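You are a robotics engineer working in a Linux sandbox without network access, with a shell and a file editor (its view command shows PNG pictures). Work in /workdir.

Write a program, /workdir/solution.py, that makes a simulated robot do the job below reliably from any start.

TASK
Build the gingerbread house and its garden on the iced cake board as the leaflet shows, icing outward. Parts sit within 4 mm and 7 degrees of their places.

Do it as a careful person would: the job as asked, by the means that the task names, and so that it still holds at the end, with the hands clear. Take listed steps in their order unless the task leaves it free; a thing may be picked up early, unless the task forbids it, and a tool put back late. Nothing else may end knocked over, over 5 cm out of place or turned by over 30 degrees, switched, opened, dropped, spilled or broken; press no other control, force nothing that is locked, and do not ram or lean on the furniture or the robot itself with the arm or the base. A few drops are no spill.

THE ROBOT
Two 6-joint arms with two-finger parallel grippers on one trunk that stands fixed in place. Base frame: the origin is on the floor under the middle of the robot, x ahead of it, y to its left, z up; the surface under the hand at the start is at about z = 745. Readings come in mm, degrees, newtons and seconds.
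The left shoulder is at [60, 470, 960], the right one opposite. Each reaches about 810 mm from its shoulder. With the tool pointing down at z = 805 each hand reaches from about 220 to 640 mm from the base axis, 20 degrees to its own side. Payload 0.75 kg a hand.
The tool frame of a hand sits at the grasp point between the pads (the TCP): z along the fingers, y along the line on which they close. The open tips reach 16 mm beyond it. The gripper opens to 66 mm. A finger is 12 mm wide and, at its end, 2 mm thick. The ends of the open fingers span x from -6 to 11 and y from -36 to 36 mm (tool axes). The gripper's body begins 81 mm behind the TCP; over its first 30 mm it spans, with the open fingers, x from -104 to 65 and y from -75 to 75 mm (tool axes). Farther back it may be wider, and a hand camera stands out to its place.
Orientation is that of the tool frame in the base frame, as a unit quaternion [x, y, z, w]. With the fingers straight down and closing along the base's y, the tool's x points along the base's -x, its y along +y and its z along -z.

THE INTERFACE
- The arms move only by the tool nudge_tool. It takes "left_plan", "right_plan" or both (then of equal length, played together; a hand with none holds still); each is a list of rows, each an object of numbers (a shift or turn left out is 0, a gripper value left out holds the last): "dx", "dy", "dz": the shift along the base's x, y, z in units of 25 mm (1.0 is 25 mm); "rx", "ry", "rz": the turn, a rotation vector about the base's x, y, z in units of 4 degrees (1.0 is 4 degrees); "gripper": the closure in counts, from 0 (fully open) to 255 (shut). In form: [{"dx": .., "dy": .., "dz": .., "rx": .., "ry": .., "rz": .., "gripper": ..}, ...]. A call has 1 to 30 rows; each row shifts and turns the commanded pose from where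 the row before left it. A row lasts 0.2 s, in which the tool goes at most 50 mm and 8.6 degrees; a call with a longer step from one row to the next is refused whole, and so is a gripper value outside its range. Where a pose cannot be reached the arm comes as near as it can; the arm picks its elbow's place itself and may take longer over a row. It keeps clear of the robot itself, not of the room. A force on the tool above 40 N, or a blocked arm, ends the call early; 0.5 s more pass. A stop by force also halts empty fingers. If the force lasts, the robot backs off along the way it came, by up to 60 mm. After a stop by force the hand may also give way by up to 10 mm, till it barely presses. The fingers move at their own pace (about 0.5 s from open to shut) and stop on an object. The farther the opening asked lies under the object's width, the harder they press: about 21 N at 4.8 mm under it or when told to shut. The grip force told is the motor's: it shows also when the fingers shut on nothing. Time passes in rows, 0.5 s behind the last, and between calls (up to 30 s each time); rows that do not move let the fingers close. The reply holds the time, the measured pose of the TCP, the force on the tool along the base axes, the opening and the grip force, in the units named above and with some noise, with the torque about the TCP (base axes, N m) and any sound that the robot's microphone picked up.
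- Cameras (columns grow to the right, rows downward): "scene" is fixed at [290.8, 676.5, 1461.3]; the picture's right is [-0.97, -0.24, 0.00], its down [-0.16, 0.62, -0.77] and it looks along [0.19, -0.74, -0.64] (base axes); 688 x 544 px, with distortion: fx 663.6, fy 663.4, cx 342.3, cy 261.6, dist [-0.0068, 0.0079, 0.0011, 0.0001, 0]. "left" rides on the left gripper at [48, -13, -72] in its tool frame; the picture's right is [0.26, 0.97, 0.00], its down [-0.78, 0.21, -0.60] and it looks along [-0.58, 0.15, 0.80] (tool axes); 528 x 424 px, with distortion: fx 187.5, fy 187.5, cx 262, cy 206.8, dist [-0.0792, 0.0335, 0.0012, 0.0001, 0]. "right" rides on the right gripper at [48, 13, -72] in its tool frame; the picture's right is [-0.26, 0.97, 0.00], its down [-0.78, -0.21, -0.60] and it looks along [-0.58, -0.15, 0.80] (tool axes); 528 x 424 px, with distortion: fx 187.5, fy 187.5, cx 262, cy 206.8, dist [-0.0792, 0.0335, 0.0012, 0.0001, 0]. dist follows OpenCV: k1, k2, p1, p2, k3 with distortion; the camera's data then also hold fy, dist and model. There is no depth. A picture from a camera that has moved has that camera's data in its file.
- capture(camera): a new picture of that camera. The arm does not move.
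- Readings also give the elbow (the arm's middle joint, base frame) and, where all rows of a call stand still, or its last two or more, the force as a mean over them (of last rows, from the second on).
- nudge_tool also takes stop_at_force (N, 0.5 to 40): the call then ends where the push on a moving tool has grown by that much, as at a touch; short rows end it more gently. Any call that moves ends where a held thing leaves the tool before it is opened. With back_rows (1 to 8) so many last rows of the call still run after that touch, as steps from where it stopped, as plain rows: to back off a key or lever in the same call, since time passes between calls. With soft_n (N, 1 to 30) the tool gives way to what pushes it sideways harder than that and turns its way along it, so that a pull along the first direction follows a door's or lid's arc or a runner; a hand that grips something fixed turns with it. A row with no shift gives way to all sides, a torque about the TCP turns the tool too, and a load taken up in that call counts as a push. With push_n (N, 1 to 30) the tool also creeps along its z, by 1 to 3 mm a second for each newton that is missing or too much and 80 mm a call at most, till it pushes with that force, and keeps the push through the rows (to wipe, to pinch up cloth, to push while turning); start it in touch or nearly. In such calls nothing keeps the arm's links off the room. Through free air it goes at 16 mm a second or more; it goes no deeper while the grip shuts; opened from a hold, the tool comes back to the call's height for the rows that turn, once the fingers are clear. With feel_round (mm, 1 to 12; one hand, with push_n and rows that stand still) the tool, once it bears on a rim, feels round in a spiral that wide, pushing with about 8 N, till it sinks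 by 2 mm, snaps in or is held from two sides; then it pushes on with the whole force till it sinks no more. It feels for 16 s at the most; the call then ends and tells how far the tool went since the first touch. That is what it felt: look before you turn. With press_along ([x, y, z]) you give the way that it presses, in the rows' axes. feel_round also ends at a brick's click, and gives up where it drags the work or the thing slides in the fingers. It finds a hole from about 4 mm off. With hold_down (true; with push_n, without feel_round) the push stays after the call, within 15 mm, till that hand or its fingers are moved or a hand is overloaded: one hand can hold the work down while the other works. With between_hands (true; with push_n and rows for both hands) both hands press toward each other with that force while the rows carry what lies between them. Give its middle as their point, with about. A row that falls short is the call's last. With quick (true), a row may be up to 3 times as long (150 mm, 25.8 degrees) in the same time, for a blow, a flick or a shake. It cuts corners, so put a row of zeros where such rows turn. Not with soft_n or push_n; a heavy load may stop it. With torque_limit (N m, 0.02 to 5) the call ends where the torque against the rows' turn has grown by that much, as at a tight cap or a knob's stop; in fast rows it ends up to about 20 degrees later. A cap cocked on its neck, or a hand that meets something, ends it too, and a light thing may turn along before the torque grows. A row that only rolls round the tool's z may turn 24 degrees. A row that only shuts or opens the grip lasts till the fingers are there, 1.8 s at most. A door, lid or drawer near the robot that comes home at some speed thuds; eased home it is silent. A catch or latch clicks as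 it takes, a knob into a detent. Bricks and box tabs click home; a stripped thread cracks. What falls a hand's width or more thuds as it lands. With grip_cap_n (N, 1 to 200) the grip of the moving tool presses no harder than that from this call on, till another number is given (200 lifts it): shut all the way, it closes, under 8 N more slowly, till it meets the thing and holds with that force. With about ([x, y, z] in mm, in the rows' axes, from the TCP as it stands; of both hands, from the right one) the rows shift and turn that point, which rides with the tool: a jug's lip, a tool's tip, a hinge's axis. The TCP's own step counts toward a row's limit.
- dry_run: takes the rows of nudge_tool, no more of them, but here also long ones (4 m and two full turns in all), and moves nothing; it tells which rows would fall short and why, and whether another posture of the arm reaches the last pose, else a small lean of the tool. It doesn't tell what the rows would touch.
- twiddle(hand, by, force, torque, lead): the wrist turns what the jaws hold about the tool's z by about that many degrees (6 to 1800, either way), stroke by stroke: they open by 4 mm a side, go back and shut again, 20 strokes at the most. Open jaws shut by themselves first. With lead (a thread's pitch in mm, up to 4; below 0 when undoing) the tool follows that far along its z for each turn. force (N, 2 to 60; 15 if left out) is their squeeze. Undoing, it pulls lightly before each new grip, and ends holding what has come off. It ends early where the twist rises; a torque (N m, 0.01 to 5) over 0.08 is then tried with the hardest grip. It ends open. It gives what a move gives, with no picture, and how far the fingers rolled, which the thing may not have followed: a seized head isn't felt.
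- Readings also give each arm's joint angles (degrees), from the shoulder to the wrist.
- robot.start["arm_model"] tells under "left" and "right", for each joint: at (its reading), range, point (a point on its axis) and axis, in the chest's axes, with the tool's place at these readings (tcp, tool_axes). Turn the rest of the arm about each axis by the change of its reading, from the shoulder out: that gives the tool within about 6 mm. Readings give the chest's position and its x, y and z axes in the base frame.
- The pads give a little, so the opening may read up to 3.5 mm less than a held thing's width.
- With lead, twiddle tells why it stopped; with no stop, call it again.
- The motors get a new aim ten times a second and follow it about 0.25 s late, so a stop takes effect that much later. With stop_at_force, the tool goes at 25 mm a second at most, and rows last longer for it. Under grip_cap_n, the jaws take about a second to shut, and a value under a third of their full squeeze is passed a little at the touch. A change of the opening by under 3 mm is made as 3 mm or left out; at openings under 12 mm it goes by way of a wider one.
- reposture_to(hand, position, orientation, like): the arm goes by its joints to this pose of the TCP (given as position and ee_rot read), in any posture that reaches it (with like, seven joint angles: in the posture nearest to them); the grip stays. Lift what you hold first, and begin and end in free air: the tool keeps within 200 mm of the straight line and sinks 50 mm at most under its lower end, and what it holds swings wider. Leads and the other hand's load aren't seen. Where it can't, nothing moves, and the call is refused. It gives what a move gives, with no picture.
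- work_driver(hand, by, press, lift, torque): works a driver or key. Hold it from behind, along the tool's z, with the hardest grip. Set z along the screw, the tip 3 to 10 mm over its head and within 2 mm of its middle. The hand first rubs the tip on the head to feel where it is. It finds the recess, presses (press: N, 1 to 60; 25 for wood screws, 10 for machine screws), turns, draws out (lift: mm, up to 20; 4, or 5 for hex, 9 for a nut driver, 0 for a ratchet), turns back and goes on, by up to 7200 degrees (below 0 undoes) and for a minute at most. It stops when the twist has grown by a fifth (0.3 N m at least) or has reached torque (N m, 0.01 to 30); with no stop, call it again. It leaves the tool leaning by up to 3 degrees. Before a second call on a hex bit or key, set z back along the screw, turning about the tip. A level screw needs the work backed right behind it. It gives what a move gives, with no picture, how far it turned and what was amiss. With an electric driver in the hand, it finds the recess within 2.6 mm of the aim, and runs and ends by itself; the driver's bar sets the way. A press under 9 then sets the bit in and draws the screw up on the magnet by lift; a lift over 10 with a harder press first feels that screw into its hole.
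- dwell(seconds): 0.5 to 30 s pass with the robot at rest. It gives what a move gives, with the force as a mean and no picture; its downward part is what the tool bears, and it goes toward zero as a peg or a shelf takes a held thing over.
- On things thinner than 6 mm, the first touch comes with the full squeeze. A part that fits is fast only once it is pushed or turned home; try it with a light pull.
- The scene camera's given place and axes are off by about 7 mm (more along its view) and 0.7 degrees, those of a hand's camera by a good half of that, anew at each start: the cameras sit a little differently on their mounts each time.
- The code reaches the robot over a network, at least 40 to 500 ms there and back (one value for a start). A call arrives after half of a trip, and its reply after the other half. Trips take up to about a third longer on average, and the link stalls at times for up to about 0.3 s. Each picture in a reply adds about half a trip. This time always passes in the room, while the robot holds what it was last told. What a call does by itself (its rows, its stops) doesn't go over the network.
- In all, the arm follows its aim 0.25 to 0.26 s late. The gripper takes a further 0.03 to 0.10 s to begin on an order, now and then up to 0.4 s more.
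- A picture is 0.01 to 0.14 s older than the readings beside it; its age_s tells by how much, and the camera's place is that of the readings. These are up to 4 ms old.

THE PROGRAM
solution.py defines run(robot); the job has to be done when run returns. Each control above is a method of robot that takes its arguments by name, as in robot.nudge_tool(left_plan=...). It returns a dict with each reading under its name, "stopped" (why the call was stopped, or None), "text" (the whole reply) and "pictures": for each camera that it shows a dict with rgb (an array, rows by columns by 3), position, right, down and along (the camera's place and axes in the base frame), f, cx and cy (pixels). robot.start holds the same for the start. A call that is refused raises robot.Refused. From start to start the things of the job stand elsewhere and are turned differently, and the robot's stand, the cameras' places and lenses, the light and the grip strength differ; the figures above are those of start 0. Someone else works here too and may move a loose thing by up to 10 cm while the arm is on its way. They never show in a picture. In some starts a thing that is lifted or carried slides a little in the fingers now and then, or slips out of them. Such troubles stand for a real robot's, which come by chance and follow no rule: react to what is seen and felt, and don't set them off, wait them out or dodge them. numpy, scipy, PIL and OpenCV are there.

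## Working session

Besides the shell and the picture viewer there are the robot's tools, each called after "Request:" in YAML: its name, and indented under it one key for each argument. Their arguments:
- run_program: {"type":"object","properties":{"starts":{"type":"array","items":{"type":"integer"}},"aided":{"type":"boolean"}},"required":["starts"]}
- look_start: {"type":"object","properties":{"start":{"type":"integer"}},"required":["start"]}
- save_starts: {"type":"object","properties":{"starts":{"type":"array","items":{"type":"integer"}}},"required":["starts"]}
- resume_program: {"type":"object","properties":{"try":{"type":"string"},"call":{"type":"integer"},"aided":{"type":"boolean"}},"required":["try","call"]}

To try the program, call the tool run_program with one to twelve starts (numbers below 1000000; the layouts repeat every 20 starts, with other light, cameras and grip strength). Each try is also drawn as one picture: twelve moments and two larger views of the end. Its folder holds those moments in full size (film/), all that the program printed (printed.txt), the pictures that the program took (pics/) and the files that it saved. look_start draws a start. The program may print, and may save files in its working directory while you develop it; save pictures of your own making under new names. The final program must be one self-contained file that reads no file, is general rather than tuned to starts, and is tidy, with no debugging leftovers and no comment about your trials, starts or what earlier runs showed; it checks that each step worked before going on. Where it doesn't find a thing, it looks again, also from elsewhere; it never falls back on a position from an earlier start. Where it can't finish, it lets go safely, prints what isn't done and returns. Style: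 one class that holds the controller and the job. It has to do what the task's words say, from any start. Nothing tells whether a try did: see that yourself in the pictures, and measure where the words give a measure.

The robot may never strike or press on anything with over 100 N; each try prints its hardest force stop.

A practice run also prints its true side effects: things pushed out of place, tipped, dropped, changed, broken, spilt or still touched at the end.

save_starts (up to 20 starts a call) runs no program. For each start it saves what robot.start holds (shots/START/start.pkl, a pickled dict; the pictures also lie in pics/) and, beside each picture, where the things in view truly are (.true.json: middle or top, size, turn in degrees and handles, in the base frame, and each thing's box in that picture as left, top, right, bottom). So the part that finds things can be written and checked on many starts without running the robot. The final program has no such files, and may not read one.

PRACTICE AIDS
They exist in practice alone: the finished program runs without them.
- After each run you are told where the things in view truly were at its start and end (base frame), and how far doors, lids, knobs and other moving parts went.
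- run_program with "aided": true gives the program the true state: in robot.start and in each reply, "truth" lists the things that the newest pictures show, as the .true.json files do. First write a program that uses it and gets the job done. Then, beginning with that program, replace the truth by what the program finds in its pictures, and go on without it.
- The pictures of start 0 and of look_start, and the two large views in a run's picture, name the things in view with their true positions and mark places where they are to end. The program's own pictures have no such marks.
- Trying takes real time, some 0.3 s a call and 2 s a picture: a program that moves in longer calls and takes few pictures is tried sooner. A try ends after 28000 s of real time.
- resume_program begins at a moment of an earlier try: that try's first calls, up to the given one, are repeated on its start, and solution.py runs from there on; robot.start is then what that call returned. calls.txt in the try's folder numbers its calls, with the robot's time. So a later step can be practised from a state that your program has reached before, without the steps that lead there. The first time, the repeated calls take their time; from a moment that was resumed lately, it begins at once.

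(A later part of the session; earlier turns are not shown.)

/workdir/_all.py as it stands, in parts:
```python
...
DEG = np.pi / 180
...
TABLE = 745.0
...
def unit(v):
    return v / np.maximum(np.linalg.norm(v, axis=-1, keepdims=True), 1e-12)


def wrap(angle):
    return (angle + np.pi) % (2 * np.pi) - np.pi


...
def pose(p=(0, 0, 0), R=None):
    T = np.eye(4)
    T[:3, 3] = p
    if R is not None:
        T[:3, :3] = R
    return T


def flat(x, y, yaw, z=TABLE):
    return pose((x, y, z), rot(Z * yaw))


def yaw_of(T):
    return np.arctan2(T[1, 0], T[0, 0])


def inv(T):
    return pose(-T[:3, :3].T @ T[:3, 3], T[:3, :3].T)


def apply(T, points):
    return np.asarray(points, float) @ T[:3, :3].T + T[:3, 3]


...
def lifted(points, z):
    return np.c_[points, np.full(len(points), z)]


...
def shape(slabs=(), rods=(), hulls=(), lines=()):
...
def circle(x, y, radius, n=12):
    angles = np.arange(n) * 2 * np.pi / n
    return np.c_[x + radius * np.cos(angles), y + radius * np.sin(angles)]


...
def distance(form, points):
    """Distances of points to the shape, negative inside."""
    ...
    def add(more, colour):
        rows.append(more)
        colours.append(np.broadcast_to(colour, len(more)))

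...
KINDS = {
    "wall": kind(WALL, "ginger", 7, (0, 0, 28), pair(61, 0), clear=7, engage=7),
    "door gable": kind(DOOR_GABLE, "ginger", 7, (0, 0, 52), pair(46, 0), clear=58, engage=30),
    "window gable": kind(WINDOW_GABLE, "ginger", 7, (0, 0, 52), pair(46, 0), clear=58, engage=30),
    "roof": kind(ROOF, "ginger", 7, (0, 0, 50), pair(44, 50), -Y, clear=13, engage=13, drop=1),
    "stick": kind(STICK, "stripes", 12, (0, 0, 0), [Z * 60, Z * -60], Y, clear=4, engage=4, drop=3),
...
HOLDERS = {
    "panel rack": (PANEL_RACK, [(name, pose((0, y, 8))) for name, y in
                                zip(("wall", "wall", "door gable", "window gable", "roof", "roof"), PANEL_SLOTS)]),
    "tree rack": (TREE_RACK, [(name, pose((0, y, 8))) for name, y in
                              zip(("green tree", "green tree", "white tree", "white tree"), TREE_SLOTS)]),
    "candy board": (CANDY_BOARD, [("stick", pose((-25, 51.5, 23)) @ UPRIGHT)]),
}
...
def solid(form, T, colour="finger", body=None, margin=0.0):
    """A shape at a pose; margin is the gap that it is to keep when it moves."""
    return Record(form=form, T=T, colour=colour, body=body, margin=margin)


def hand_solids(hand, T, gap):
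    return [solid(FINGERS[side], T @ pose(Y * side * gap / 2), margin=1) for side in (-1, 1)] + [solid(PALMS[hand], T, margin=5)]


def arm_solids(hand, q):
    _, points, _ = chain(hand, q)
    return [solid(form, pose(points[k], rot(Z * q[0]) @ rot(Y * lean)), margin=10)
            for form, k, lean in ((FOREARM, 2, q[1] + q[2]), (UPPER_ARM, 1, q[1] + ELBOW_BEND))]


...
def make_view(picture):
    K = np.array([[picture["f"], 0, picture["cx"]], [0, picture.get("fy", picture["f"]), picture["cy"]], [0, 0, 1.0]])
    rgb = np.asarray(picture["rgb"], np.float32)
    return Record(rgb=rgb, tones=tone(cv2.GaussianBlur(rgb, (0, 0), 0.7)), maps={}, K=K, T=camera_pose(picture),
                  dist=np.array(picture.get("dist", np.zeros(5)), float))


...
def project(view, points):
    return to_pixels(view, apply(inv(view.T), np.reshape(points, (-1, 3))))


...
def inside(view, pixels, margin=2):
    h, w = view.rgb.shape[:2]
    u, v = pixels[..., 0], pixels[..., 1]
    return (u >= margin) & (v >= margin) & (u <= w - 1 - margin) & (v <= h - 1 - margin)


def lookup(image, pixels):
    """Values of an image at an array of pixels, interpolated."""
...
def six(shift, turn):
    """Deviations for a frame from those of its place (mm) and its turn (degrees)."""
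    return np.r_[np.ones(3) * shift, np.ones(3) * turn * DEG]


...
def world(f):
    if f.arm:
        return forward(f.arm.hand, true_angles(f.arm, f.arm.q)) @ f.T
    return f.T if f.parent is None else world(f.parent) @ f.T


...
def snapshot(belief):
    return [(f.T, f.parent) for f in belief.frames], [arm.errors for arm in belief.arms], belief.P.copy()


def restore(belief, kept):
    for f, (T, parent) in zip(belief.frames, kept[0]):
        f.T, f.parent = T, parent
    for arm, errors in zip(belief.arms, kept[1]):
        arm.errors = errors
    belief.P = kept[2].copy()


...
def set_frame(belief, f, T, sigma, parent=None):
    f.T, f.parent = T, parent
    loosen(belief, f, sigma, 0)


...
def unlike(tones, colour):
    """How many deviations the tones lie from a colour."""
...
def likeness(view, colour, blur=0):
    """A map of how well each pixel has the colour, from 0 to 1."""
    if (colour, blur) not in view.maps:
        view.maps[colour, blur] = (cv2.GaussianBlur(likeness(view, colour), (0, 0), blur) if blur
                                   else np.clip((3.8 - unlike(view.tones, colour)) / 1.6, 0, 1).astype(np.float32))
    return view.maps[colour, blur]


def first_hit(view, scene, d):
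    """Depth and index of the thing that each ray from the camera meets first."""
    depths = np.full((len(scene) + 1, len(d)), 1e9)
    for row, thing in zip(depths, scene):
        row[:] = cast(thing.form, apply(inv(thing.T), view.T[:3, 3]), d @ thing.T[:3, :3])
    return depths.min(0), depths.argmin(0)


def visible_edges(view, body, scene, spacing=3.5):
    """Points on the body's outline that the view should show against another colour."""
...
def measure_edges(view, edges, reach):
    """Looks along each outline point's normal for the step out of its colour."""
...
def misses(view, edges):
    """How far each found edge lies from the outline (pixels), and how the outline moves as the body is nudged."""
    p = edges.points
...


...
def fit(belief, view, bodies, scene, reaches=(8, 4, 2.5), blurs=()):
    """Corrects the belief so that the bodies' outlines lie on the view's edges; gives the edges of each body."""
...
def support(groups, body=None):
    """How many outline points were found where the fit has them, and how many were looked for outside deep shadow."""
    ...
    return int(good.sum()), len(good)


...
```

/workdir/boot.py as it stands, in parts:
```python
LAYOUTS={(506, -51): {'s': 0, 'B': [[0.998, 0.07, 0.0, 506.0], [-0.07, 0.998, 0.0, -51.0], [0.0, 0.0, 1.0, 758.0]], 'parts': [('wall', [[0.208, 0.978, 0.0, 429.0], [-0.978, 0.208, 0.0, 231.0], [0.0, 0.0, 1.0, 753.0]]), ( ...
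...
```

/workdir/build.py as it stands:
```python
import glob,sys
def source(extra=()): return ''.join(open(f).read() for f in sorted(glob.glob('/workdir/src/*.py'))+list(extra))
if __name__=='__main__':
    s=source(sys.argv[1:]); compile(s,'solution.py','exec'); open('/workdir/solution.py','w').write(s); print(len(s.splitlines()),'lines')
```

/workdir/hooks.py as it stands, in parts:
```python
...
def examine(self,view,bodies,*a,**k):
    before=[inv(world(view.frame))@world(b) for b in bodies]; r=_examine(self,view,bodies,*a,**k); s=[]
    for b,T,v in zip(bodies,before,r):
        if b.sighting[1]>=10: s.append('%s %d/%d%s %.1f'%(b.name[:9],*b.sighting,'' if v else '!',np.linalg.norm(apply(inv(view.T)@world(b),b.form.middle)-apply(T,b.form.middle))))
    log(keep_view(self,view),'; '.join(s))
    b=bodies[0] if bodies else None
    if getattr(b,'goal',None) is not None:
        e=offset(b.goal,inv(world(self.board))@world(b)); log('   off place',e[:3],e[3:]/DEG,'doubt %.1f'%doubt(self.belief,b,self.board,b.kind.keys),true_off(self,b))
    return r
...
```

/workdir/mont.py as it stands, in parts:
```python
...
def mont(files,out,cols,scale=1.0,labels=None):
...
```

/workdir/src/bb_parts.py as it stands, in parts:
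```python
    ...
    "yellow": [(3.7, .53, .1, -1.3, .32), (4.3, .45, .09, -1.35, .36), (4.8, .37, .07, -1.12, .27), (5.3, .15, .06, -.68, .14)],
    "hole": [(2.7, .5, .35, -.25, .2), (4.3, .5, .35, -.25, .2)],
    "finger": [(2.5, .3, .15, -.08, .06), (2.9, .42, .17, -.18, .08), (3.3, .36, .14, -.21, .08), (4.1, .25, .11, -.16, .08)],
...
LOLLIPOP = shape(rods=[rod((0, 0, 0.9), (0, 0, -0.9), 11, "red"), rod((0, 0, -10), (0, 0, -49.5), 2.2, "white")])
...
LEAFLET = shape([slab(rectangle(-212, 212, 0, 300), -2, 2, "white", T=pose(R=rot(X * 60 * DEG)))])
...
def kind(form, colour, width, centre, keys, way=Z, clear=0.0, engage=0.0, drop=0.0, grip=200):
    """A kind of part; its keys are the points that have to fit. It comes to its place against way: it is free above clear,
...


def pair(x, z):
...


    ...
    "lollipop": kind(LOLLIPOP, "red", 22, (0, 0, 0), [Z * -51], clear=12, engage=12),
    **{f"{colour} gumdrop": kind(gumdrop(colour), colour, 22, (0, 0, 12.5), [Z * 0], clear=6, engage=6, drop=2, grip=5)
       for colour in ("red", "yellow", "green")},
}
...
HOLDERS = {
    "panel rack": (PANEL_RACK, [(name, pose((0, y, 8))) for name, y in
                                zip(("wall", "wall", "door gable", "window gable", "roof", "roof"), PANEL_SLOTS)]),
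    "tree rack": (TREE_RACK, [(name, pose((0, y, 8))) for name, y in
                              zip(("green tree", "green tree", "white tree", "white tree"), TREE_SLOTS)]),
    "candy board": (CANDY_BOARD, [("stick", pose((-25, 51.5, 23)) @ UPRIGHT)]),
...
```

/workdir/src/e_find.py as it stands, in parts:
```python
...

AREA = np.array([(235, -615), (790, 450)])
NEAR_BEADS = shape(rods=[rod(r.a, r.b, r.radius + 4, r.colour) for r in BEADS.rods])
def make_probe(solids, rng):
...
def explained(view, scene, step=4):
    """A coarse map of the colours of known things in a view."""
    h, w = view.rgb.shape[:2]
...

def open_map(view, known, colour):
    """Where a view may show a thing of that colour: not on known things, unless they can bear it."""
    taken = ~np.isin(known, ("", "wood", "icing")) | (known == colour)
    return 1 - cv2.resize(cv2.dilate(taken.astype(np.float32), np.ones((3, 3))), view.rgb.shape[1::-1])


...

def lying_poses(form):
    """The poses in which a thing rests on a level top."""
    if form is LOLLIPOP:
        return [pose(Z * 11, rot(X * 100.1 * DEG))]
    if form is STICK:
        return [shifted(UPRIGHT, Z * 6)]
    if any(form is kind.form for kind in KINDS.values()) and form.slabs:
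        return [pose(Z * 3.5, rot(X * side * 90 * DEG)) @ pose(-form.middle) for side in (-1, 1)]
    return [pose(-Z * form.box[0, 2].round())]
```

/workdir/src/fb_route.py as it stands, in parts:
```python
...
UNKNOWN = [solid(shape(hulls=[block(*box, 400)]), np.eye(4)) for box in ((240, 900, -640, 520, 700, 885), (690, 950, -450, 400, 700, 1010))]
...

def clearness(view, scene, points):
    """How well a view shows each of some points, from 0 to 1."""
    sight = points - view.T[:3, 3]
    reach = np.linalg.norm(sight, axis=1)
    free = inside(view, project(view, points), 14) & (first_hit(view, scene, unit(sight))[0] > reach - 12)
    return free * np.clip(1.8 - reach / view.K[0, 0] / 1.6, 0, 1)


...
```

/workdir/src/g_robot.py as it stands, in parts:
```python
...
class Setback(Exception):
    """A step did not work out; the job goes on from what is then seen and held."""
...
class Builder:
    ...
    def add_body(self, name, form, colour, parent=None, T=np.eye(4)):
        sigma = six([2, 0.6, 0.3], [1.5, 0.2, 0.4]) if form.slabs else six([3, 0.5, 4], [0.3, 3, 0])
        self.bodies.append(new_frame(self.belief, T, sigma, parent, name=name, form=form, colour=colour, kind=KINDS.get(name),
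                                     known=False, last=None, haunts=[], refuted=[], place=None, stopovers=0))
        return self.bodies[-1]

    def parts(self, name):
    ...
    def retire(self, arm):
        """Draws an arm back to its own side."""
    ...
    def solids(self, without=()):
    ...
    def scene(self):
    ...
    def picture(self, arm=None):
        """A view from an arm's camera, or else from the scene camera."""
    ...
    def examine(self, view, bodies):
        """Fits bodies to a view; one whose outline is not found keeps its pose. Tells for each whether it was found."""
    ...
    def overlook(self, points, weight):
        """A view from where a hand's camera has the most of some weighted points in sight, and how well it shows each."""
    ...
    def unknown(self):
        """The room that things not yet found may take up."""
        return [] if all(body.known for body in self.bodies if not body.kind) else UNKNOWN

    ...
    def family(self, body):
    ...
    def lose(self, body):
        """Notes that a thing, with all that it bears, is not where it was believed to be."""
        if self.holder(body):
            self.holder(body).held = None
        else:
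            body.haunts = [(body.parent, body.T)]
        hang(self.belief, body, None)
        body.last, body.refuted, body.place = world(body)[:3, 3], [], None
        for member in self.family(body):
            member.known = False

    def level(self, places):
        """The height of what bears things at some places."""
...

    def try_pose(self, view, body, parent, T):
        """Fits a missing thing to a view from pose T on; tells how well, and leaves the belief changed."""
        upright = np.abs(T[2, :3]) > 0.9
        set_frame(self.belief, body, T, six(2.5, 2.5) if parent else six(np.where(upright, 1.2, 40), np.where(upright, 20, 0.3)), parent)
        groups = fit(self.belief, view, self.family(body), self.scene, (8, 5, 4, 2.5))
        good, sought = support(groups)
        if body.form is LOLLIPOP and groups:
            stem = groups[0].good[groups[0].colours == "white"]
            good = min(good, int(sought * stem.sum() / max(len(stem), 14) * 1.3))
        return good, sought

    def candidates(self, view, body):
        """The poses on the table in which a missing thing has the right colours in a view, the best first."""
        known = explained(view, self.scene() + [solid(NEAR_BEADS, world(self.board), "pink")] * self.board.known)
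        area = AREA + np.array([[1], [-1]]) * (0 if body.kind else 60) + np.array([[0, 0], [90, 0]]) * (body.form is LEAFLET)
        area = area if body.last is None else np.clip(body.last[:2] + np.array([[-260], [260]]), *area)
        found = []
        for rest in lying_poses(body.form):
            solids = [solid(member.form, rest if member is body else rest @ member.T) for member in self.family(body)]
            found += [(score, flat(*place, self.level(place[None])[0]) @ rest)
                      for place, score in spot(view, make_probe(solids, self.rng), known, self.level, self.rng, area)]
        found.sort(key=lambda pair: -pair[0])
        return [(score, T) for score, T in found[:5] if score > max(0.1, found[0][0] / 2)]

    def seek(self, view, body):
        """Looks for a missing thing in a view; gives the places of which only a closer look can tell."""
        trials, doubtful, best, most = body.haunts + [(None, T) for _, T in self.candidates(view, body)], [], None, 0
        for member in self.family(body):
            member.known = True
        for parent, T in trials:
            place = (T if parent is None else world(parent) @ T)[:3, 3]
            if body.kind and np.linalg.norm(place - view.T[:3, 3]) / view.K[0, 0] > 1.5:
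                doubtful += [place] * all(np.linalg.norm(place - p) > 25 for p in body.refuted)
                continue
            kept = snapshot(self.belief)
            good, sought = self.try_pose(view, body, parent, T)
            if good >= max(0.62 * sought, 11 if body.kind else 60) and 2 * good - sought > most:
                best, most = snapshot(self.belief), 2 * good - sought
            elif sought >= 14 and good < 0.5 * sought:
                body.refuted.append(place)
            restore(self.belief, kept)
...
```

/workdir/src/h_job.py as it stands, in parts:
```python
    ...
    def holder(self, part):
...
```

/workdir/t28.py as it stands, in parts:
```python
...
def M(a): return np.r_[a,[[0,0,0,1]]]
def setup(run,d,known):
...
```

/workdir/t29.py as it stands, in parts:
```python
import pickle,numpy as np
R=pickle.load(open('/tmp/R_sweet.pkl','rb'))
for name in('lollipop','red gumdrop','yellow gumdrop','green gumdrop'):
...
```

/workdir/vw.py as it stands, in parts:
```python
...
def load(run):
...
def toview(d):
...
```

```bash
cd /workdir && cat > t30.py <<'E'
from vw import *
R=pickle.load(open('/tmp/R_sweet.pkl','rb')); C={}; ims=[]
S=[r for r in R if r['is_']!=r['name'] and r['good']>=max(7,.72*r['sought'])]; print(len(S))
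for r in S[:56]:
    V=C.setdefault(r['run'],None) or load(r['run']); C[r['run']]=V
    im=cv2.copyMakeBorder(cv2.imdecode(V[r['i']]['jpg'],1)[...,::-1],40,40,40,40,0); u=r['uv'].astype(int).clip(0,[im.shape[1]-80,im.shape[0]-80])
    c=cv2.resize(im[u[1]+10:u[1]+70,u[0]+10:u[0]+70],(150,150),interpolation=cv2.INTER_CUBIC); ims.append(cv2.putText(c,'%s %d/%d'%(r['name'][:3],r['good'],r['sought']),(2,14),0,.5,(255,255,0),1))
mont(ims,'v/o.png',10)
R=pickle.load(open('/tmp/R_big.pkl','rb'))
for name in('board','panel rack','tree rack','candy board'):
    for lab,f in(('true',lambda r:r['e']<25 and r['a']<8),('flip',lambda r:r['e']<25 and r['a']>172),('false',lambda r:not(r['e']<25 and (r['a']<8 or r['a']>172)))):
        S=[r for r in R if r['name']==name and f(r) and r['sought']>50]
        if S: print(name,lab,len(S),len({(r['run'],r['i']) for r in S}),'score',np.percentile([r['score'] for r in S],[10,50,90,100]).round(2),'share',np.percentile([r['good']/r['sought'] for r in S],[0,10,50,90,100]).round(2))
for run in sorted({r['run'] for r in R}):
    S=sorted([r for r in R if r['name']=='leaflet' and r['run']==run and r['good']>=30],key=lambda r:-r['good']/r['sought'])
    print(run,*['V%d %d,%d,%d %d/%d'%(r['i'],*r['p'][:2],r['yaw'],r['good'],r['sought']) for r in S[:5]],sep=' | ')
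E
python t30.py
```

```text
36
board true 75 27 score [0.27 0.4  0.63 0.81] share [0.17 0.75 0.89 0.96 0.99]
board false 180 40 score [0.16 0.19 0.25 0.38] share [0.02 0.04 0.07 0.16 0.83]
panel rack true 30 14 score [0.27 0.31 0.39 0.45] share [0.29 0.57 0.89 0.92 0.96]
panel rack flip 20 13 score [0.26 0.31 0.35 0.44] share [0.25 0.55 0.72 0.94 0.96]
panel rack false 236 56 score [0.16 0.21 0.31 0.4 ] share [0.   0.03 0.09 0.54 0.94]
tree rack true 100 36 score [0.28 0.39 0.56 0.67] share [0.27 0.5  0.88 0.93 0.96]
tree rack flip 1 1 score [0.35 0.35 0.35 0.35] share [0.34 0.34 0.34 0.34 0.34]
tree rack false 195 59 score [0.19 0.26 0.37 0.48] share [0.04 0.09 0.21 0.48 0.93]
candy board true 48 24 score [0.28 0.31 0.45 0.52] share [0.34 0.56 0.83 0.95 0.97]
candy board flip 27 21 score [0.28 0.32 0.42 0.44] share [0.37 0.46 0.64 0.74 0.78]
candy board false 223 60 score [0.22 0.3  0.41 0.48] share [0.05 0.16 0.3  0.57 0.83]
013_start1 | V0 692,27,-86 158/185 | V0 692,27,-86 158/185 | V0 695,-13,-85 110/186 | V0 696,-27,-85 107/189 | V0 703,53,-90 101/179
013_start9 | V0 674,100,-81 143/146 | V0 680,63,-82 93/148 | V5 460,126,81 60/138 | V5 468,175,81 48/113 | V0 713,85,-93 56/142
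015_start0 | V4 561,-146,-3 80/110 | V4 570,-145,176 75/108 | V5 555,42,176 56/81 | V0 738,-21,-88 130/197 | V5 593,39,176 53/81
015_start14 | V3 478,-90,-91 104/104 | V0 740,-47,-89 87/167 | V0 746,-118,-87 63/172 | V0 748,-218,-87 65/183 | V0 747,-148,-87 61/176
015_start17 | V0 735,8,-87 142/148 | V0 735,8,-87 140/148 | V0 736,-31,-88 81/152 | V0 736,-44,-88 82/154 | V0 737,-74,-88 77/158
015_start2 | V0 686,-139,-90 138/146 | V4 597,-165,-171 51/63 | V4 597,-165,-171 51/63 | V4 298,-216,88 97/133 | V2 369,-216,-133 61/95
015_start5 | V1 739,-226,-3 36/60 | V7 392,-32,13 54/93 | V7 337,-46,13 45/93 | V0 678,-150,-89 70/159 | V0 679,-177,-89 70/161
015_start8 | V0 726,-39,-83 192/194 | V0 726,-39,-83 192/194 | V1 736,-38,97 100/102 | V1 736,-38,97 100/102 | V5 737,-41,-83 125/131
```

View /workdir/v/o.png

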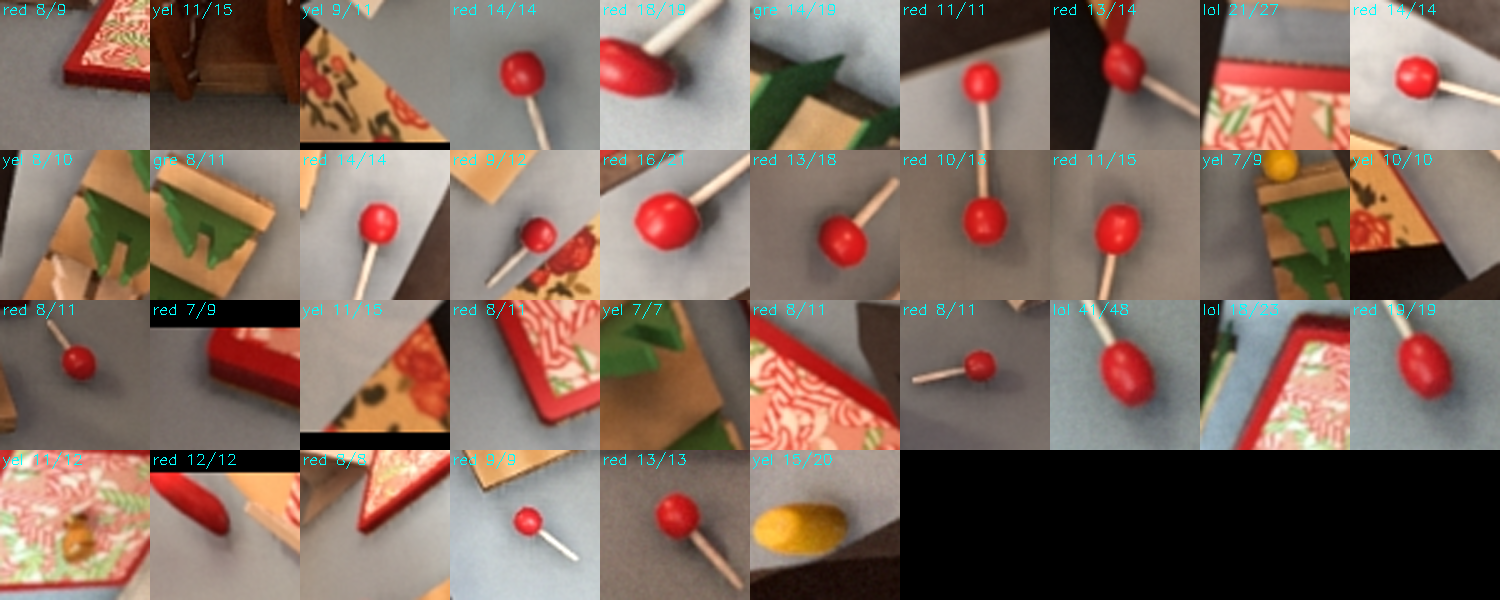

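```bash
cd /workdir && cat > t31.py <<'E'
from vw import *
R=pickle.load(open('/tmp/R_sweet.pkl','rb')); C={}
for name in('green gumdrop','yellow gumdrop','red gumdrop'):
    A=[]
    for r in R:
        if r['name']==name==r['is_'] and r['good']>=.85*r['sought']>5:
            V=C.setdefault(r['run'],None) or load(r['run']); C[r['run']]=V; v=toview(V[r['i']])
            P=r['p']+[0,0,11]+unit(np.random.randn(60,3))*7.5; A.append(lookup(v.tones,project(v,P)))
    A=np.concatenate(A); print(name,len(A),'unlike',np.percentile(unlike(A,name.split()[0]),[50,90]))
    for lo in np.arange(3,5.3,.35):
        S=A[(A[:,2]>=lo)&(A[:,2]<lo+.35)]
        if len(S)>15: print('  %.2f'%S[:,2].mean(),len(S),S[:,0].mean().round(2),S[:,0].std().round(2),S[:,1].mean().round(2),S[:,1].std().round(2))
E
python t31.py
```

```text
green gumdrop 480 unlike [3.75 4.72]
  3.90 66 -0.54 0.08 -1.08 0.06
  4.25 150 -0.54 0.06 -1.06 0.08
  4.56 233 -0.52 0.07 -0.97 0.09
  4.82 27 -0.43 0.1 -0.77 0.08
yellow gumdrop 2160 unlike [1.35 2.17]
  3.95 54 0.49 0.04 -1.77 0.18
  4.25 523 0.43 0.04 -1.84 0.23
  4.59 847 0.38 0.04 -1.65 0.25
  4.89 670 0.31 0.06 -1.25 0.2
  5.14 66 0.18 0.02 -0.89 0.07
red gumdrop 2280 unlike [0.53 1.1 ]
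  3.56 41 1.66 0.08 -0.12 0.04
  3.92 320 1.53 0.11 -0.05 0.06
  4.23 940 1.5 0.1 -0.04 0.04
  4.55 925 1.33 0.12 -0.05 0.03
  4.79 54 1.14 0.08 -0.04 0.02
```

```bash
cd /workdir && python - <<'E'
def sub(path,a,b):
    s=open(path).read(); assert s.count(a)==1,(path,a); open(path,'w').write(s.replace(a,b))
e='src/e_find.py'; g='src/g_robot.py'; p='src/bb_parts.py'; h='src/h_job.py'
sub(p,'''    "hole": [''','''    "lime": [(3.3, -.45, .14, -.95, .18), (4.25, -.52, .12, -1.05, .16), (4.6, -.5, .12, -.95, .16), (5.1, -.3, .12, -.6, .14)],
    "lemon": [(3.6, .52, .09, -1.6, .28), (4.25, .44, .08, -1.8, .3), (4.6, .38, .08, -1.62, .3), (4.9, .31, .08, -1.25, .24),
              (5.3, .12, .07, -.75, .14)],
    "hole": [''')
sub(p,'''    **{f"{colour} gumdrop": kind(''','''    **{f"{name} gumdrop": kind(''')
sub(p,'''for colour in ("red", "yellow", "green")},''','''for name, colour in (("red", "red"), ("yellow", "lemon"), ("green", "lime"))},''')
s=open(e).read(); a=s.index("def open_map"); b=s.index("def lying_poses")
s=s[:a]+'''def pixel_map(view, coarse):
    return cv2.resize(cv2.dilate(coarse.astype(np.float32), np.ones((3, 3))), view.rgb.shape[1::-1])


def ring_round(form, rest, rng):
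    """Points on the ground round a thing that rests in that pose."""
    points = lifted(rng.uniform(-1, 1, (3000, 2)) * (np.abs(form.box).max() + 16), 0)
    gap = distance(form, apply(inv(rest), points + Z * 4))
    return points[(gap > 7) & (gap < 16)][:24]


def spot(view, probe, ring, known, level, area, rng, count=16000):
    """The places (x, y, yaw) in an area at which a probe fits a view best, each with its score from 0 to 1.
    A thing with a ring is small: it may lie on the boards, and has bare ground or known things round it."""
    def share(image, points, places):
        c, s, (x, y, z) = np.cos(places[:, 2:]), np.sin(places[:, 2:]), points.T
        points = np.stack([places[:, :1] + c * x - s * y, places[:, 1:2] + s * x + c * y, level(places)[:, None] + z], -1)
        uv = project(view, points).reshape(len(places), -1, 2)
        return np.mean(lookup(image, uv) * inside(view, uv), 1)

    def scores(places, blur, used):
        total = 0
        for colour, (within, beside) in probe.items():
            image = cv2.GaussianBlur(images[colour], (0, 0), blur)
            total = total + share(image, within[:used], places) - share(image, beside[:used], places)
        return total / len(probe) * (1 if ring is None else share(ground, ring, places))

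    taken = ~np.isin(known, ("",) if ring is None else ("", "wood", "icing"))
    images = {colour: likeness(view, "red" if colour == "stripes" else colour) * (1 - pixel_map(view, taken | (known == colour)))
              for colour in probe}
    ground = np.maximum(likeness(view, "table"), pixel_map(view, known != ""))
    radius = max(np.linalg.norm(within[:, :2], axis=1).max() for within, _ in probe.values())
    places = rng.uniform(*area, (count, 3))
    for blur, spread, kept in ((6, 16, 120), (4, 10, 60), (3, 5, 30), (2, 3, 20), (1.2, 2, 12), (1, 0, 8)):
        score = scores(places, min(blur, radius / 6), 24 if len(places) == count else None)
        order, best = np.argsort(-score)[:3000], []
        while len(order) and len(best) < kept:
            best.append(order[0])
            gap = places[order] - places[order[0]]
            order = order[np.hypot(gap[:, 0], gap[:, 1]) + np.abs(wrap(gap[:, 2])) * radius * (radius > 20) > 28]
        found = list(zip(places[best], score[best]))
        trials = places[best] + rng.normal(0, spread, (2400 // kept, len(best), 3)) * [1, 1, 1.3 / radius]
        places = np.r_[places[best], trials.reshape(-1, 3)]
        places = places[np.all((places[:, :2] >= area[0, :2]) & (places[:, :2] <= area[1, :2]), 1)]
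    return found


'''+s[b:]
s=s.replace("AREA = np.array([(235, -615), (790, 450)])","""# Bounds of x, y and yaw for the parts, for the boards and racks, and for the leaflet, which faces the robot from behind them.
PART_AREA = np.array([(235, -615, -np.pi), (790, 450, np.pi)])
HOLDER_AREA = np.array([(290, -560, -np.pi), (730, 440, np.pi)])
LEAFLET_AREA = np.array([(600, -400, -135 * DEG), (860, 400, -45 * DEG)])""")
open(e,'w').write(s)
s=open(g).read(); a=s.index("    def try_pose"); 
s=s[:a]+'''    def try_pose(self, view, body, parent, T):
        """Fits a missing thing to a view from pose T on, which changes the belief.
        Tells how many points of its outline were found and were looked for, and what share of it is in sight."""
        upright, members = np.abs(T[2, :3]) > 0.9, self.family(body)
        set_frame(self.belief, body, T, six(2.5, 2.5) if parent else six(np.where(upright, 1.2, 40), np.where(upright, 20, 0.3)), parent)
        groups = fit(self.belief, view, members, self.scene, (8, 5, 4, 2.5))
        good, sought = support(groups)
        if body.form is LOLLIPOP and groups:
            stem = groups[0].good[groups[0].colours == "white"]
            good = min(good, int(sought * stem.sum() / max(len(stem), 12) * 1.3))
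        points = self.rng.choice(np.concatenate([apply(world(member), member.form.balls[:, :3]) for member in members]), 100)
        others = [s for s in self.scene() if not any(s.body is member for member in members)]
        return good, sought, np.mean(in_sight(view, others, points))

    def candidates(self, view, body):
        """The poses on the table in which a missing thing has the right colours in a view, the best first."""
        known = explained(view, self.scene() + [solid(NEAR_BEADS, world(self.board), "pink")] * self.board.known)
        area = np.array(PART_AREA if body.kind else LEAFLET_AREA if body.form is LEAFLET else HOLDER_AREA)
        if body.last is not None:
            area[:, :2] = np.clip(body.last[:2] + np.array([[-260], [260]]), *PART_AREA[:, :2])
        found = []
        for rest in lying_poses(body.form):
            probe = make_probe([solid(member.form, rest if member is body else rest @ member.T) for member in self.family(body)], self.rng)
            ring = ring_round(body.form, rest, self.rng) if body.kind else None
            found += [(score, flat(*place, self.level(place[None])[0]) @ rest)
                      for place, score in spot(view, probe, ring, known, self.level, area, self.rng)]
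        found.sort(key=lambda pair: -pair[0])
        return [T for score, T in found[:4] if score > max(0.12, found[0][0] / 2)]

    def seek(self, view, body, enough):
        """Looks for a missing thing in a view, of whose outline enough has to be found; else gives places where it may be."""
        trials, leads, best, most = body.haunts + [(None, T) for T in self.candidates(view, body)], [], None, 0
        for member in self.family(body):
            member.known = True
        for parent, T in trials:
            for turn in (0, np.pi) if body.name in HOLDERS else (0,):
                kept = snapshot(self.belief)
                good, sought, shown = self.try_pose(view, body, parent, T @ flat(0, 0, turn, 0))
                if good >= max(enough * sought, 9 if body.kind else 60) and shown > enough - 0.1 and 2 * good - sought > most:
                    best, most = snapshot(self.belief), 2 * good - sought
                promising = good >= max(0.5 * sought, 5 if body.kind else 30)
                leads += [world(body)[:3, 3]] * promising
                restore(self.belief, kept)
                if not promising:
                    break
        if best:
            restore(self.belief, best)
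        for member in self.family(body):
            member.known = best is not None
        view.T = world(view.frame)
        return [] if best else leads

    def hunt(self, bodies):
        """Looks for missing things, by turns from the scene camera and from ever new places of the hands."""
        def near(places, reach):
            return np.any([np.linalg.norm((points - place)[:, :2], axis=1) < reach for place in places] or [False], 0)

        points = lifted(np.mgrid[250:780:35, -600:440:35].reshape(2, -1).T, TABLE + 15)
        unseen, leads = 1.0 + 20 * near([body.last for body in bodies if body.last is not None], 130) + 0 * points[:, 0], []
        for look in range(24):
            if all(body.known for body in bodies):
                return
            if look == 1:
                for arm in self.arms.values():
                    self.retire(arm)
            if look and look % 2 == 0:
                view, seen = self.overlook(points, unseen * (1 + 25 * near(leads, 40 if bodies[0].kind else 110)))
                unseen *= 1 - 0.85 * seen
            else:
                view = self.picture()
            self.examine(view, [s.body for s in self.solids() if not self.holder(s.body)])
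            for body in bodies:
                if not body.known:
                    leads += self.seek(view, body, max(0.8 - 0.01 * look, 0.62))
        raise Setback(" and ".join(body.name for body in bodies if not body.known) + " not found")

    def find_missing(self):
        """Finds the big things first, and the red gumdrop last, when no lollipop can be taken for it."""
        lost = [body for body in self.bodies if not body.known and body.parent is None]
        for rank in range(3):
            self.hunt([body for body in lost if bool(body.kind) + (body.name == "red gumdrop") == rank])
'''
s=s.replace("haunts=[], refuted=[], ","haunts=[], ").replace("body.last, body.refuted, body.place = world(body)[:3, 3], [], None","body.last, body.place = world(body)[:3, 3], None")
s=s.replace('''        """The room that things not yet found may take up."""
        return [] if all(body.known for body in self.bodies if not body.kind) else UNKNOWN''','''        """The room that missing boards and racks may take up with what they bear."""
        lost = [body for body in self.bodies if not body.known and not body.kind]
        if any(body.last is None for body in lost):
            return UNKNOWN
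        return [solid(member.form, world(member)) for body in lost for member in self.family(body)]''')
open(g,'w').write(s)
sub('src/fb_route.py','''def clearness(view, scene, points):
    """How well a view shows each of some points, from 0 to 1."""
    sight = points - view.T[:3, 3]
    reach = np.linalg.norm(sight, axis=1)
    free = inside(view, project(view, points), 14) & (first_hit(view, scene, unit(sight))[0] > reach - 12)
    return free * np.clip(1.8 - reach / view.K[0, 0] / 1.6, 0, 1)
''','''def in_sight(view, scene, points, margin=2):
    sight = points - view.T[:3, 3]
    return inside(view, project(view, points), margin) & (first_hit(view, scene, unit(sight))[0] > np.linalg.norm(sight, axis=1) - 12)


def clearness(view, scene, points):
    """How well a view shows each of some points, from 0 to 1."""
    return in_sight(view, scene, points, 14) * np.clip(2 - np.linalg.norm(points - view.T[:3, 3], axis=1) / view.K[0, 0] / 1.6, 0, 1)
''')
E
cat > t32.py <<'E'
"replay of the finder over stored views, in order: t32.py run..."
from t28 import *
for run in sys.argv[1:]:
    V=load(run); seen=set(); V=[d for d in V[:12] if not(d['call'] in seen or seen.add(d['call']))][:8]
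    G=[t['centre'] for d in load(run)[:40] for t in d['truth'] or [] if t['name']=='green gumdrop']; out=[]; t0=time.process_time()
    b,v,L=setup(run,V[0],0); P=[(n,M(T)) for n,T in L['parts']]+[('green gumdrop',pose(g)) for g in G[:1]]+list(zip(('board','panel rack','tree rack','candy board','leaflet'),map(M,[L['B']]+L['racks'])))
    for rank in range(3):
        for i,d in enumerate(V):
            todo=[x for x in b.bodies if not x.known and x.parent is None and bool(x.kind)+(x.name=='red gumdrop')==rank]
            if not todo: break
            v=toview(d); set_frame(b.belief,b.overseer,v.T,six(8,1 if i==0 else 2.5)); v.frame=b.overseer
            A=[s for h,(T,gap,q) in d['arms'].items() for s in hand_solids(h,T,gap)+arm_solids(h,q)]; b.scene=lambda:b.solids()+A
            b.examine(v,[s.body for s in b.solids()])
            for x in todo:
                b.seek(v,x,.8-.02*i)
                if x.known:
                    W=world(x); e,a=min([(np.linalg.norm((W-T)[:2,3]),abs(wrap(yaw_of(W)-yaw_of(T)))/DEG) for n,T in P if n==x.name] or [(0,0)])
                    out.append('%s@%d'%(x.name[:3],i)+('(%d,%d,%d)'%(*W[:2,3],yaw_of(W)/DEG) if x.name=='leaflet' else '!!%d/%d'%(e,a) if e>25 or a>10 and not x.kind else ''))
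    print(run,'%.0fs'%(time.process_time()-t0),*out,'MISSING',[x.name for x in b.bodies if not x.known and x.parent is None],flush=True)
E
export OMP_NUM_THREADS=1 OPENBLAS_NUM_THREADS=1; python t32.py 015_start{0,2,5} 013_start{1,9} 2>&1 | tail & python t32.py 015_start{8,14,17} 013_start{0,14} 2>&1 | tail; wait
```

```text
015_start0 22s boa@0 lea@0(759,-42,-90) pan@0 tre@0 can@0 yel@0 gre@0 lol@1 lol@3 red@0 MISSING []
015_start2 45s lea@0(687,-144,-90) pan@0 tre@1 can@2 boa@6 gre@0 lol@1 lol@1 yel@3!!28/149 red@0 MISSING []
015_start5 41s boa@0 pan@0 can@1 tre@2 yel@1 lol@2 gre@2 red@1 MISSING ['leaflet', 'lollipop']
013_start1 22s boa@0 lea@0(713,44,-86) pan@0 tre@1 can@3 lol@0 yel@0 gre@0 lol@1 red@0 MISSING []
013_start9 23s boa@0 lea@0(686,84,-81) pan@0 tre@0 can@2 lol@0 gre@0 lol@1 yel@2 red@1 MISSING []
015_start8 23s boa@0 lea@0(732,-30,-83) pan@0 can@0 tre@1 lol@0 yel@0 gre@0 lol@1 red@0 MISSING []
015_start14 31s lea@0(742,62,-89) pan@0 tre@0 can@1 lol@0 lol@1 gre@1 yel@3 red@1 MISSING ['board']
015_start17 44s lea@0(721,12,-86) tre@0 can@0 boa@3 yel@0 gre@0 lol@2 lol@7 red@1 MISSING ['panel rack']
013_start0 40s lea@0(759,-44,-90) pan@0 tre@0 can@0 boa@1 gre@0 yel@2 red@4 MISSING ['lollipop', 'lollipop']
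013_start14 25s boa@0 lea@0(739,55,-89) pan@0 tre@0 can@1 lol@0 lol@1 yel@1 gre@4 red@2 MISSING []
```

```bash
cd /workdir && cat > t33.py <<'E'
"t33.py run idx name [run idx name...]: shows trials of a thing"
from t28 import *
ims=[]; A=sys.argv[1:]
for run,i,name in zip(A[::3],A[1::3],A[2::3]):
    V=load(run); d=V[int(i)]; b,v,L=setup(run,dict(d,bodies=V[min(8,len(V)-1)]['bodies']),name in KINDS); x=b.parts(name)[0]; best=None
    set_frame(b.belief,b.overseer,v.T,six(5,.7))
    for T in b.candidates(v,x):
        k=snapshot(b.belief)
        for m in b.family(x): m.known=True
        r=b.try_pose(v,x,None,T); W=world(x); print(run,i,name,W[:2,3].round(),'%.0f'%(yaw_of(W)/DEG),r[:2],round(r[2],2))
        if best is None or 2*r[0]-r[1]>best[0]:
            im=cv2.resize(v.rgb[...,::-1].astype('uint8'),None,fx=2,fy=2,interpolation=cv2.INTER_CUBIC)
            for m in b.family(x):
                e=visible_edges(v,m,b.scene())
                if len(e.uv)<3: continue
                measure_edges(v,e,2.5); good=(e.merit>.2)&(np.abs(misses(v,e)[0])<1.3)
                for u,g in zip(e.uv,good): cv2.circle(im,tuple(map(int,(u+.5)*2)),1,(255,255,0) if g else (255,0,255),-1)
            u=project(v,apply(W,x.form.middle))[0]; s=60 if x.kind else 170; im=cv2.copyMakeBorder(im,400,400,400,400,0); c=(u*2+400).astype(int)
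            best=(2*r[0]-r[1],cv2.resize(im[c[1]-2*s:c[1]+2*s,c[0]-2*s:c[0]+2*s],(480,480),interpolation=cv2.INTER_AREA))
        restore(b.belief,k); v.T=world(v.frame)
        for m in b.family(x): m.known=False
    if best: ims.append(best[1])
mont(ims,'v/o.png',3)
E
python t33.py 015_start5 0 leaflet 015_start14 0 board 013_start0 3 lollipop
```

```text
015_start5 0 leaflet [715.  61.] -91 (109, 142) 1.0
015_start5 0 leaflet [656. 133.] -94 (82, 138) 1.0
015_start5 0 leaflet [662.  36.] -94 (142, 142) 1.0
015_start5 0 leaflet [676. -47.] -90 (67, 149) 1.0
015_start14 0 board [564. -41.] 89 (230, 296) 1.0
015_start14 0 board [564. -41.] 89 (229, 298) 1.0
015_start14 0 board [565. -42.] 89 (231, 299) 1.0
013_start0 3 lollipop [ 534. -157.] -2 (0, 18) 1.0
013_start0 3 lollipop [ 651. -162.] -6 (8, 23) 1.0
013_start0 3 lollipop [ 607. -160.] 0 (0, 23) 1.0
013_start0 3 lollipop [ 540. -170.] 21 (1, 18) 1.0
```

View /workdir/v/o.png

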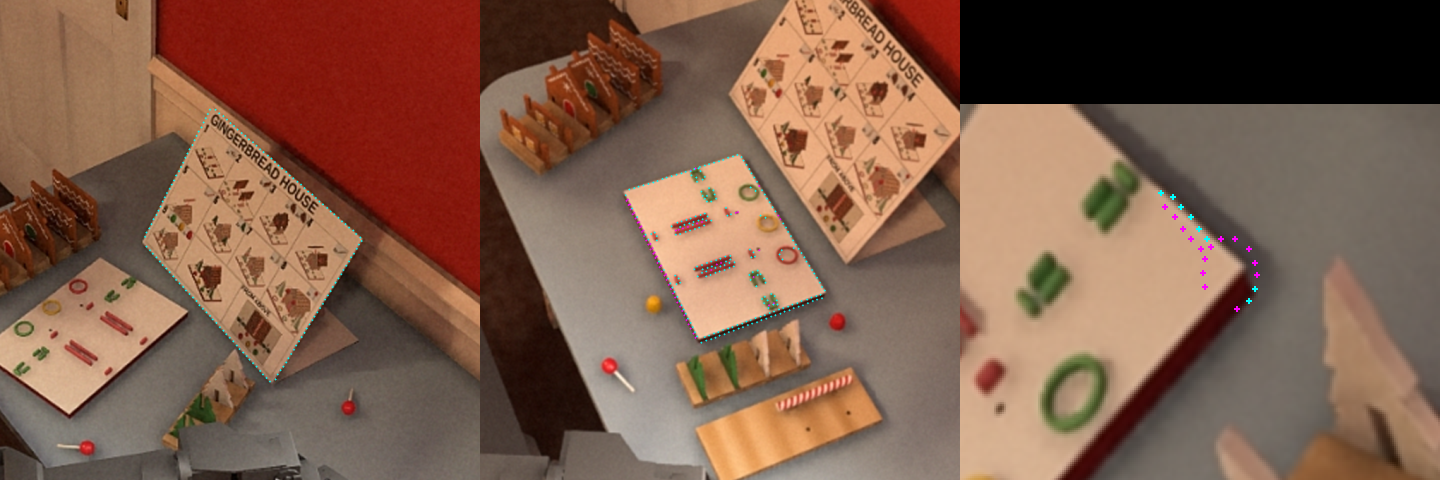

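```bash
cd /workdir && python - <<'E'
def sub(path,a,b):
    s=open(path).read(); assert s.count(a)==1,(path,a); open(path,'w').write(s.replace(a,b))
g='src/g_robot.py'
sub(g,"shown > enough - 0.1 and","shown > 0.6 and")
sub(g,"leads += self.seek(view, body, max(0.8 - 0.01 * look, 0.62))","leads += self.seek(view, body, (0.9 if body.form is LEAFLET else 0.78) - 0.007 * look)")
sub(g,"found[:4] if score","found[:8 if body.form is LEAFLET else 4] if score")
E
cat > t25.py <<'E'
"leaflet and green gumdrop of every layout from the start's scene picture"
from dev import *
exec(open('boot.py').readline()); LAY={L['s']:L for L in LAYOUTS.values()}; out={}
for n in map(int,sys.argv[1:]):
    st=pickle.load(open(f'/workdir/shots/{n}/start.pkl','rb')); b=Builder(Record(start=st)); v=make_view(st['pictures']['scene']); v.frame=b.overseer; L=LAY[n]
    for name,T in zip(('board','panel rack','tree rack','candy board'),[L['B']]+L['racks']):
        x=b.parts(name)[0]; set_frame(b.belief,x,np.r_[T,[[0,0,0,1]]],six([1,1,1],[0,0,.5]))
        for m in b.family(x): m.known=True
    b.examine(v,[s.body for s in b.solids()]); r=[]
    for name in('leaflet','green gumdrop'):
        x=b.parts(name)[0]
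        for k in range(6):
            b.seek(v,x,.9-.02*k)
            if x.known: W=world(x); r.append('%s%d %d,%d,%d'%(name[:3],k,*W[:2,3],yaw_of(W)/DEG)); out[n,name]=W; break
    print(n,*r,end=' | ',flush=True)
pickle.dump(out,open('/tmp/lf%s.pkl'%sys.argv[1],'wb'))
E
export OMP_NUM_THREADS=1 OPENBLAS_NUM_THREADS=1; python t25.py 0 1 2 3 4 5 6 7 8 9 > /tmp/a 2>&1 & python t25.py 10 11 12 13 14 15 16 17 18 19 > /tmp/b 2>&1; wait; cat /tmp/a /tmp/b; echo; cat pl.py | cut -c1-260
```

```text
0 lea0 762,-49,-90 | 1 lea0 695,46,-85 gre0 607,-107,65 | 2 lea0 703,-142,-90 gre0 379,-516,42 | 3 lea0 645,-3,-90 | 4 lea0 675,-72,-85 | 5 lea0 662,15,-94 | 6 lea0 690,98,-98 gre0 306,-325,-78 | 7 lea0 745,-158,-82 gre0 348,-414,67 | 8 lea0 734,-38,-83 gre0 697,-298,112 | 9 lea0 686,80,-81 gre5 555,-461,-34 | 10 lea0 704,35,-88 gre0 630,-231,35 | 11 lea0 731,-58,-90 gre0 329,-228,8 | 12 lea0 662,-65,-90 gre0 287,-457,72 | 13 lea0 685,-94,-78 gre0 550,-570,119 | 14 lea0 750,48,-90 gre1 421,-455,31 | 15 lea0 689,-78,-95 | 16 lea0 731,-69,-97 gre0 418,-414,63 | 17 lea0 732,15,-87 | 18 lea0 724,-83,-90 | 19 lea0 691,-113,-93 | 
"planning study: pl.py layouts...  (places parts by fiat)"
import sys,os,pickle,json,time,numpy as np
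from build import source
os.makedirs('/tmp/pl',exist_ok=True); os.chdir('/tmp/pl')
exec(compile(source(['/workdir/boot.py']),'/workdir/_all.py','exec')); open('/workdir/_all.py','w').write(source(['/workdir/boot.py']))
np.set_printoptions(precision=1,suppress=True,linewidth=190)
def make(n):
    st=pickle.load(open(f'/workdir/shots/{n}/start.pkl','rb')); st['truth']=json.load(open(f'/workdir/shots/{n}/pics/000_scene.true.json'))['things']
    b=Builder(Record(start=st)); boot(b)
    k=KINDS['green gumdrop']; b.bodies.append(new_frame(b.belief,flat(300,-590,0),six(1,1),name='green gumdrop',form=k.form,colour=k.colour,kind=k,known=True,place=None,seated=False,stopovers=0))
    return b
def tilt(o): return np.arccos(-(o.T@o.G)[2,2])/DEG
if __name__=='__main__':
  for n in map(int,sys.argv[1:]):
    b=make(n); t0=time.process_time(); s=world(b.board); g=b.working_pose(); out=['%d yaw %.0f x %.0f pull %s %.0fs'%(n,yaw_of(s)/DEG,s[0,3],(g-s)[:2,3].round(),time.process_time()-t0)]; b.board.T=g
    for p in b.bodies:
        if p.kind and p.parent is None and slack([solid(p.form,world(p),margin=12)],crowd([solid(BOARD,g)],-np.inf))<0: p.T=shifted(p.T,(300-p.T[0,3],-640+30*len(out)-p.T[1,3],0)); out.append('aside')
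    while (t:=b.next_task()):
        p,place=t
        for k in range(3):
            try:
                pl=b.plan(p,place)
                if not pl: raise Setback
                o=pl[-1]
                if o.place is None: out.append('via%.0f'%o.cost); p.parent=None; p.T=o.T; p.seated=o.seat is not None; p.stopovers+=1; continue
                out.append('%s:%s%.0f/%.0f'%(p.name[:2]+p.name[-1],''.join(x.hand[0] for x in (pl if hasattr(o,'meeting') else pl[:1])).upper(),o.cost,tilt(o))); break
            except Setback: out.append('FAIL'+p.name[:2])
        p.parent,p.T,p.place=b.board,place,place
    print(' '.join(out),'%.0fs'%(time.process_time()-t0),flush=True)
```

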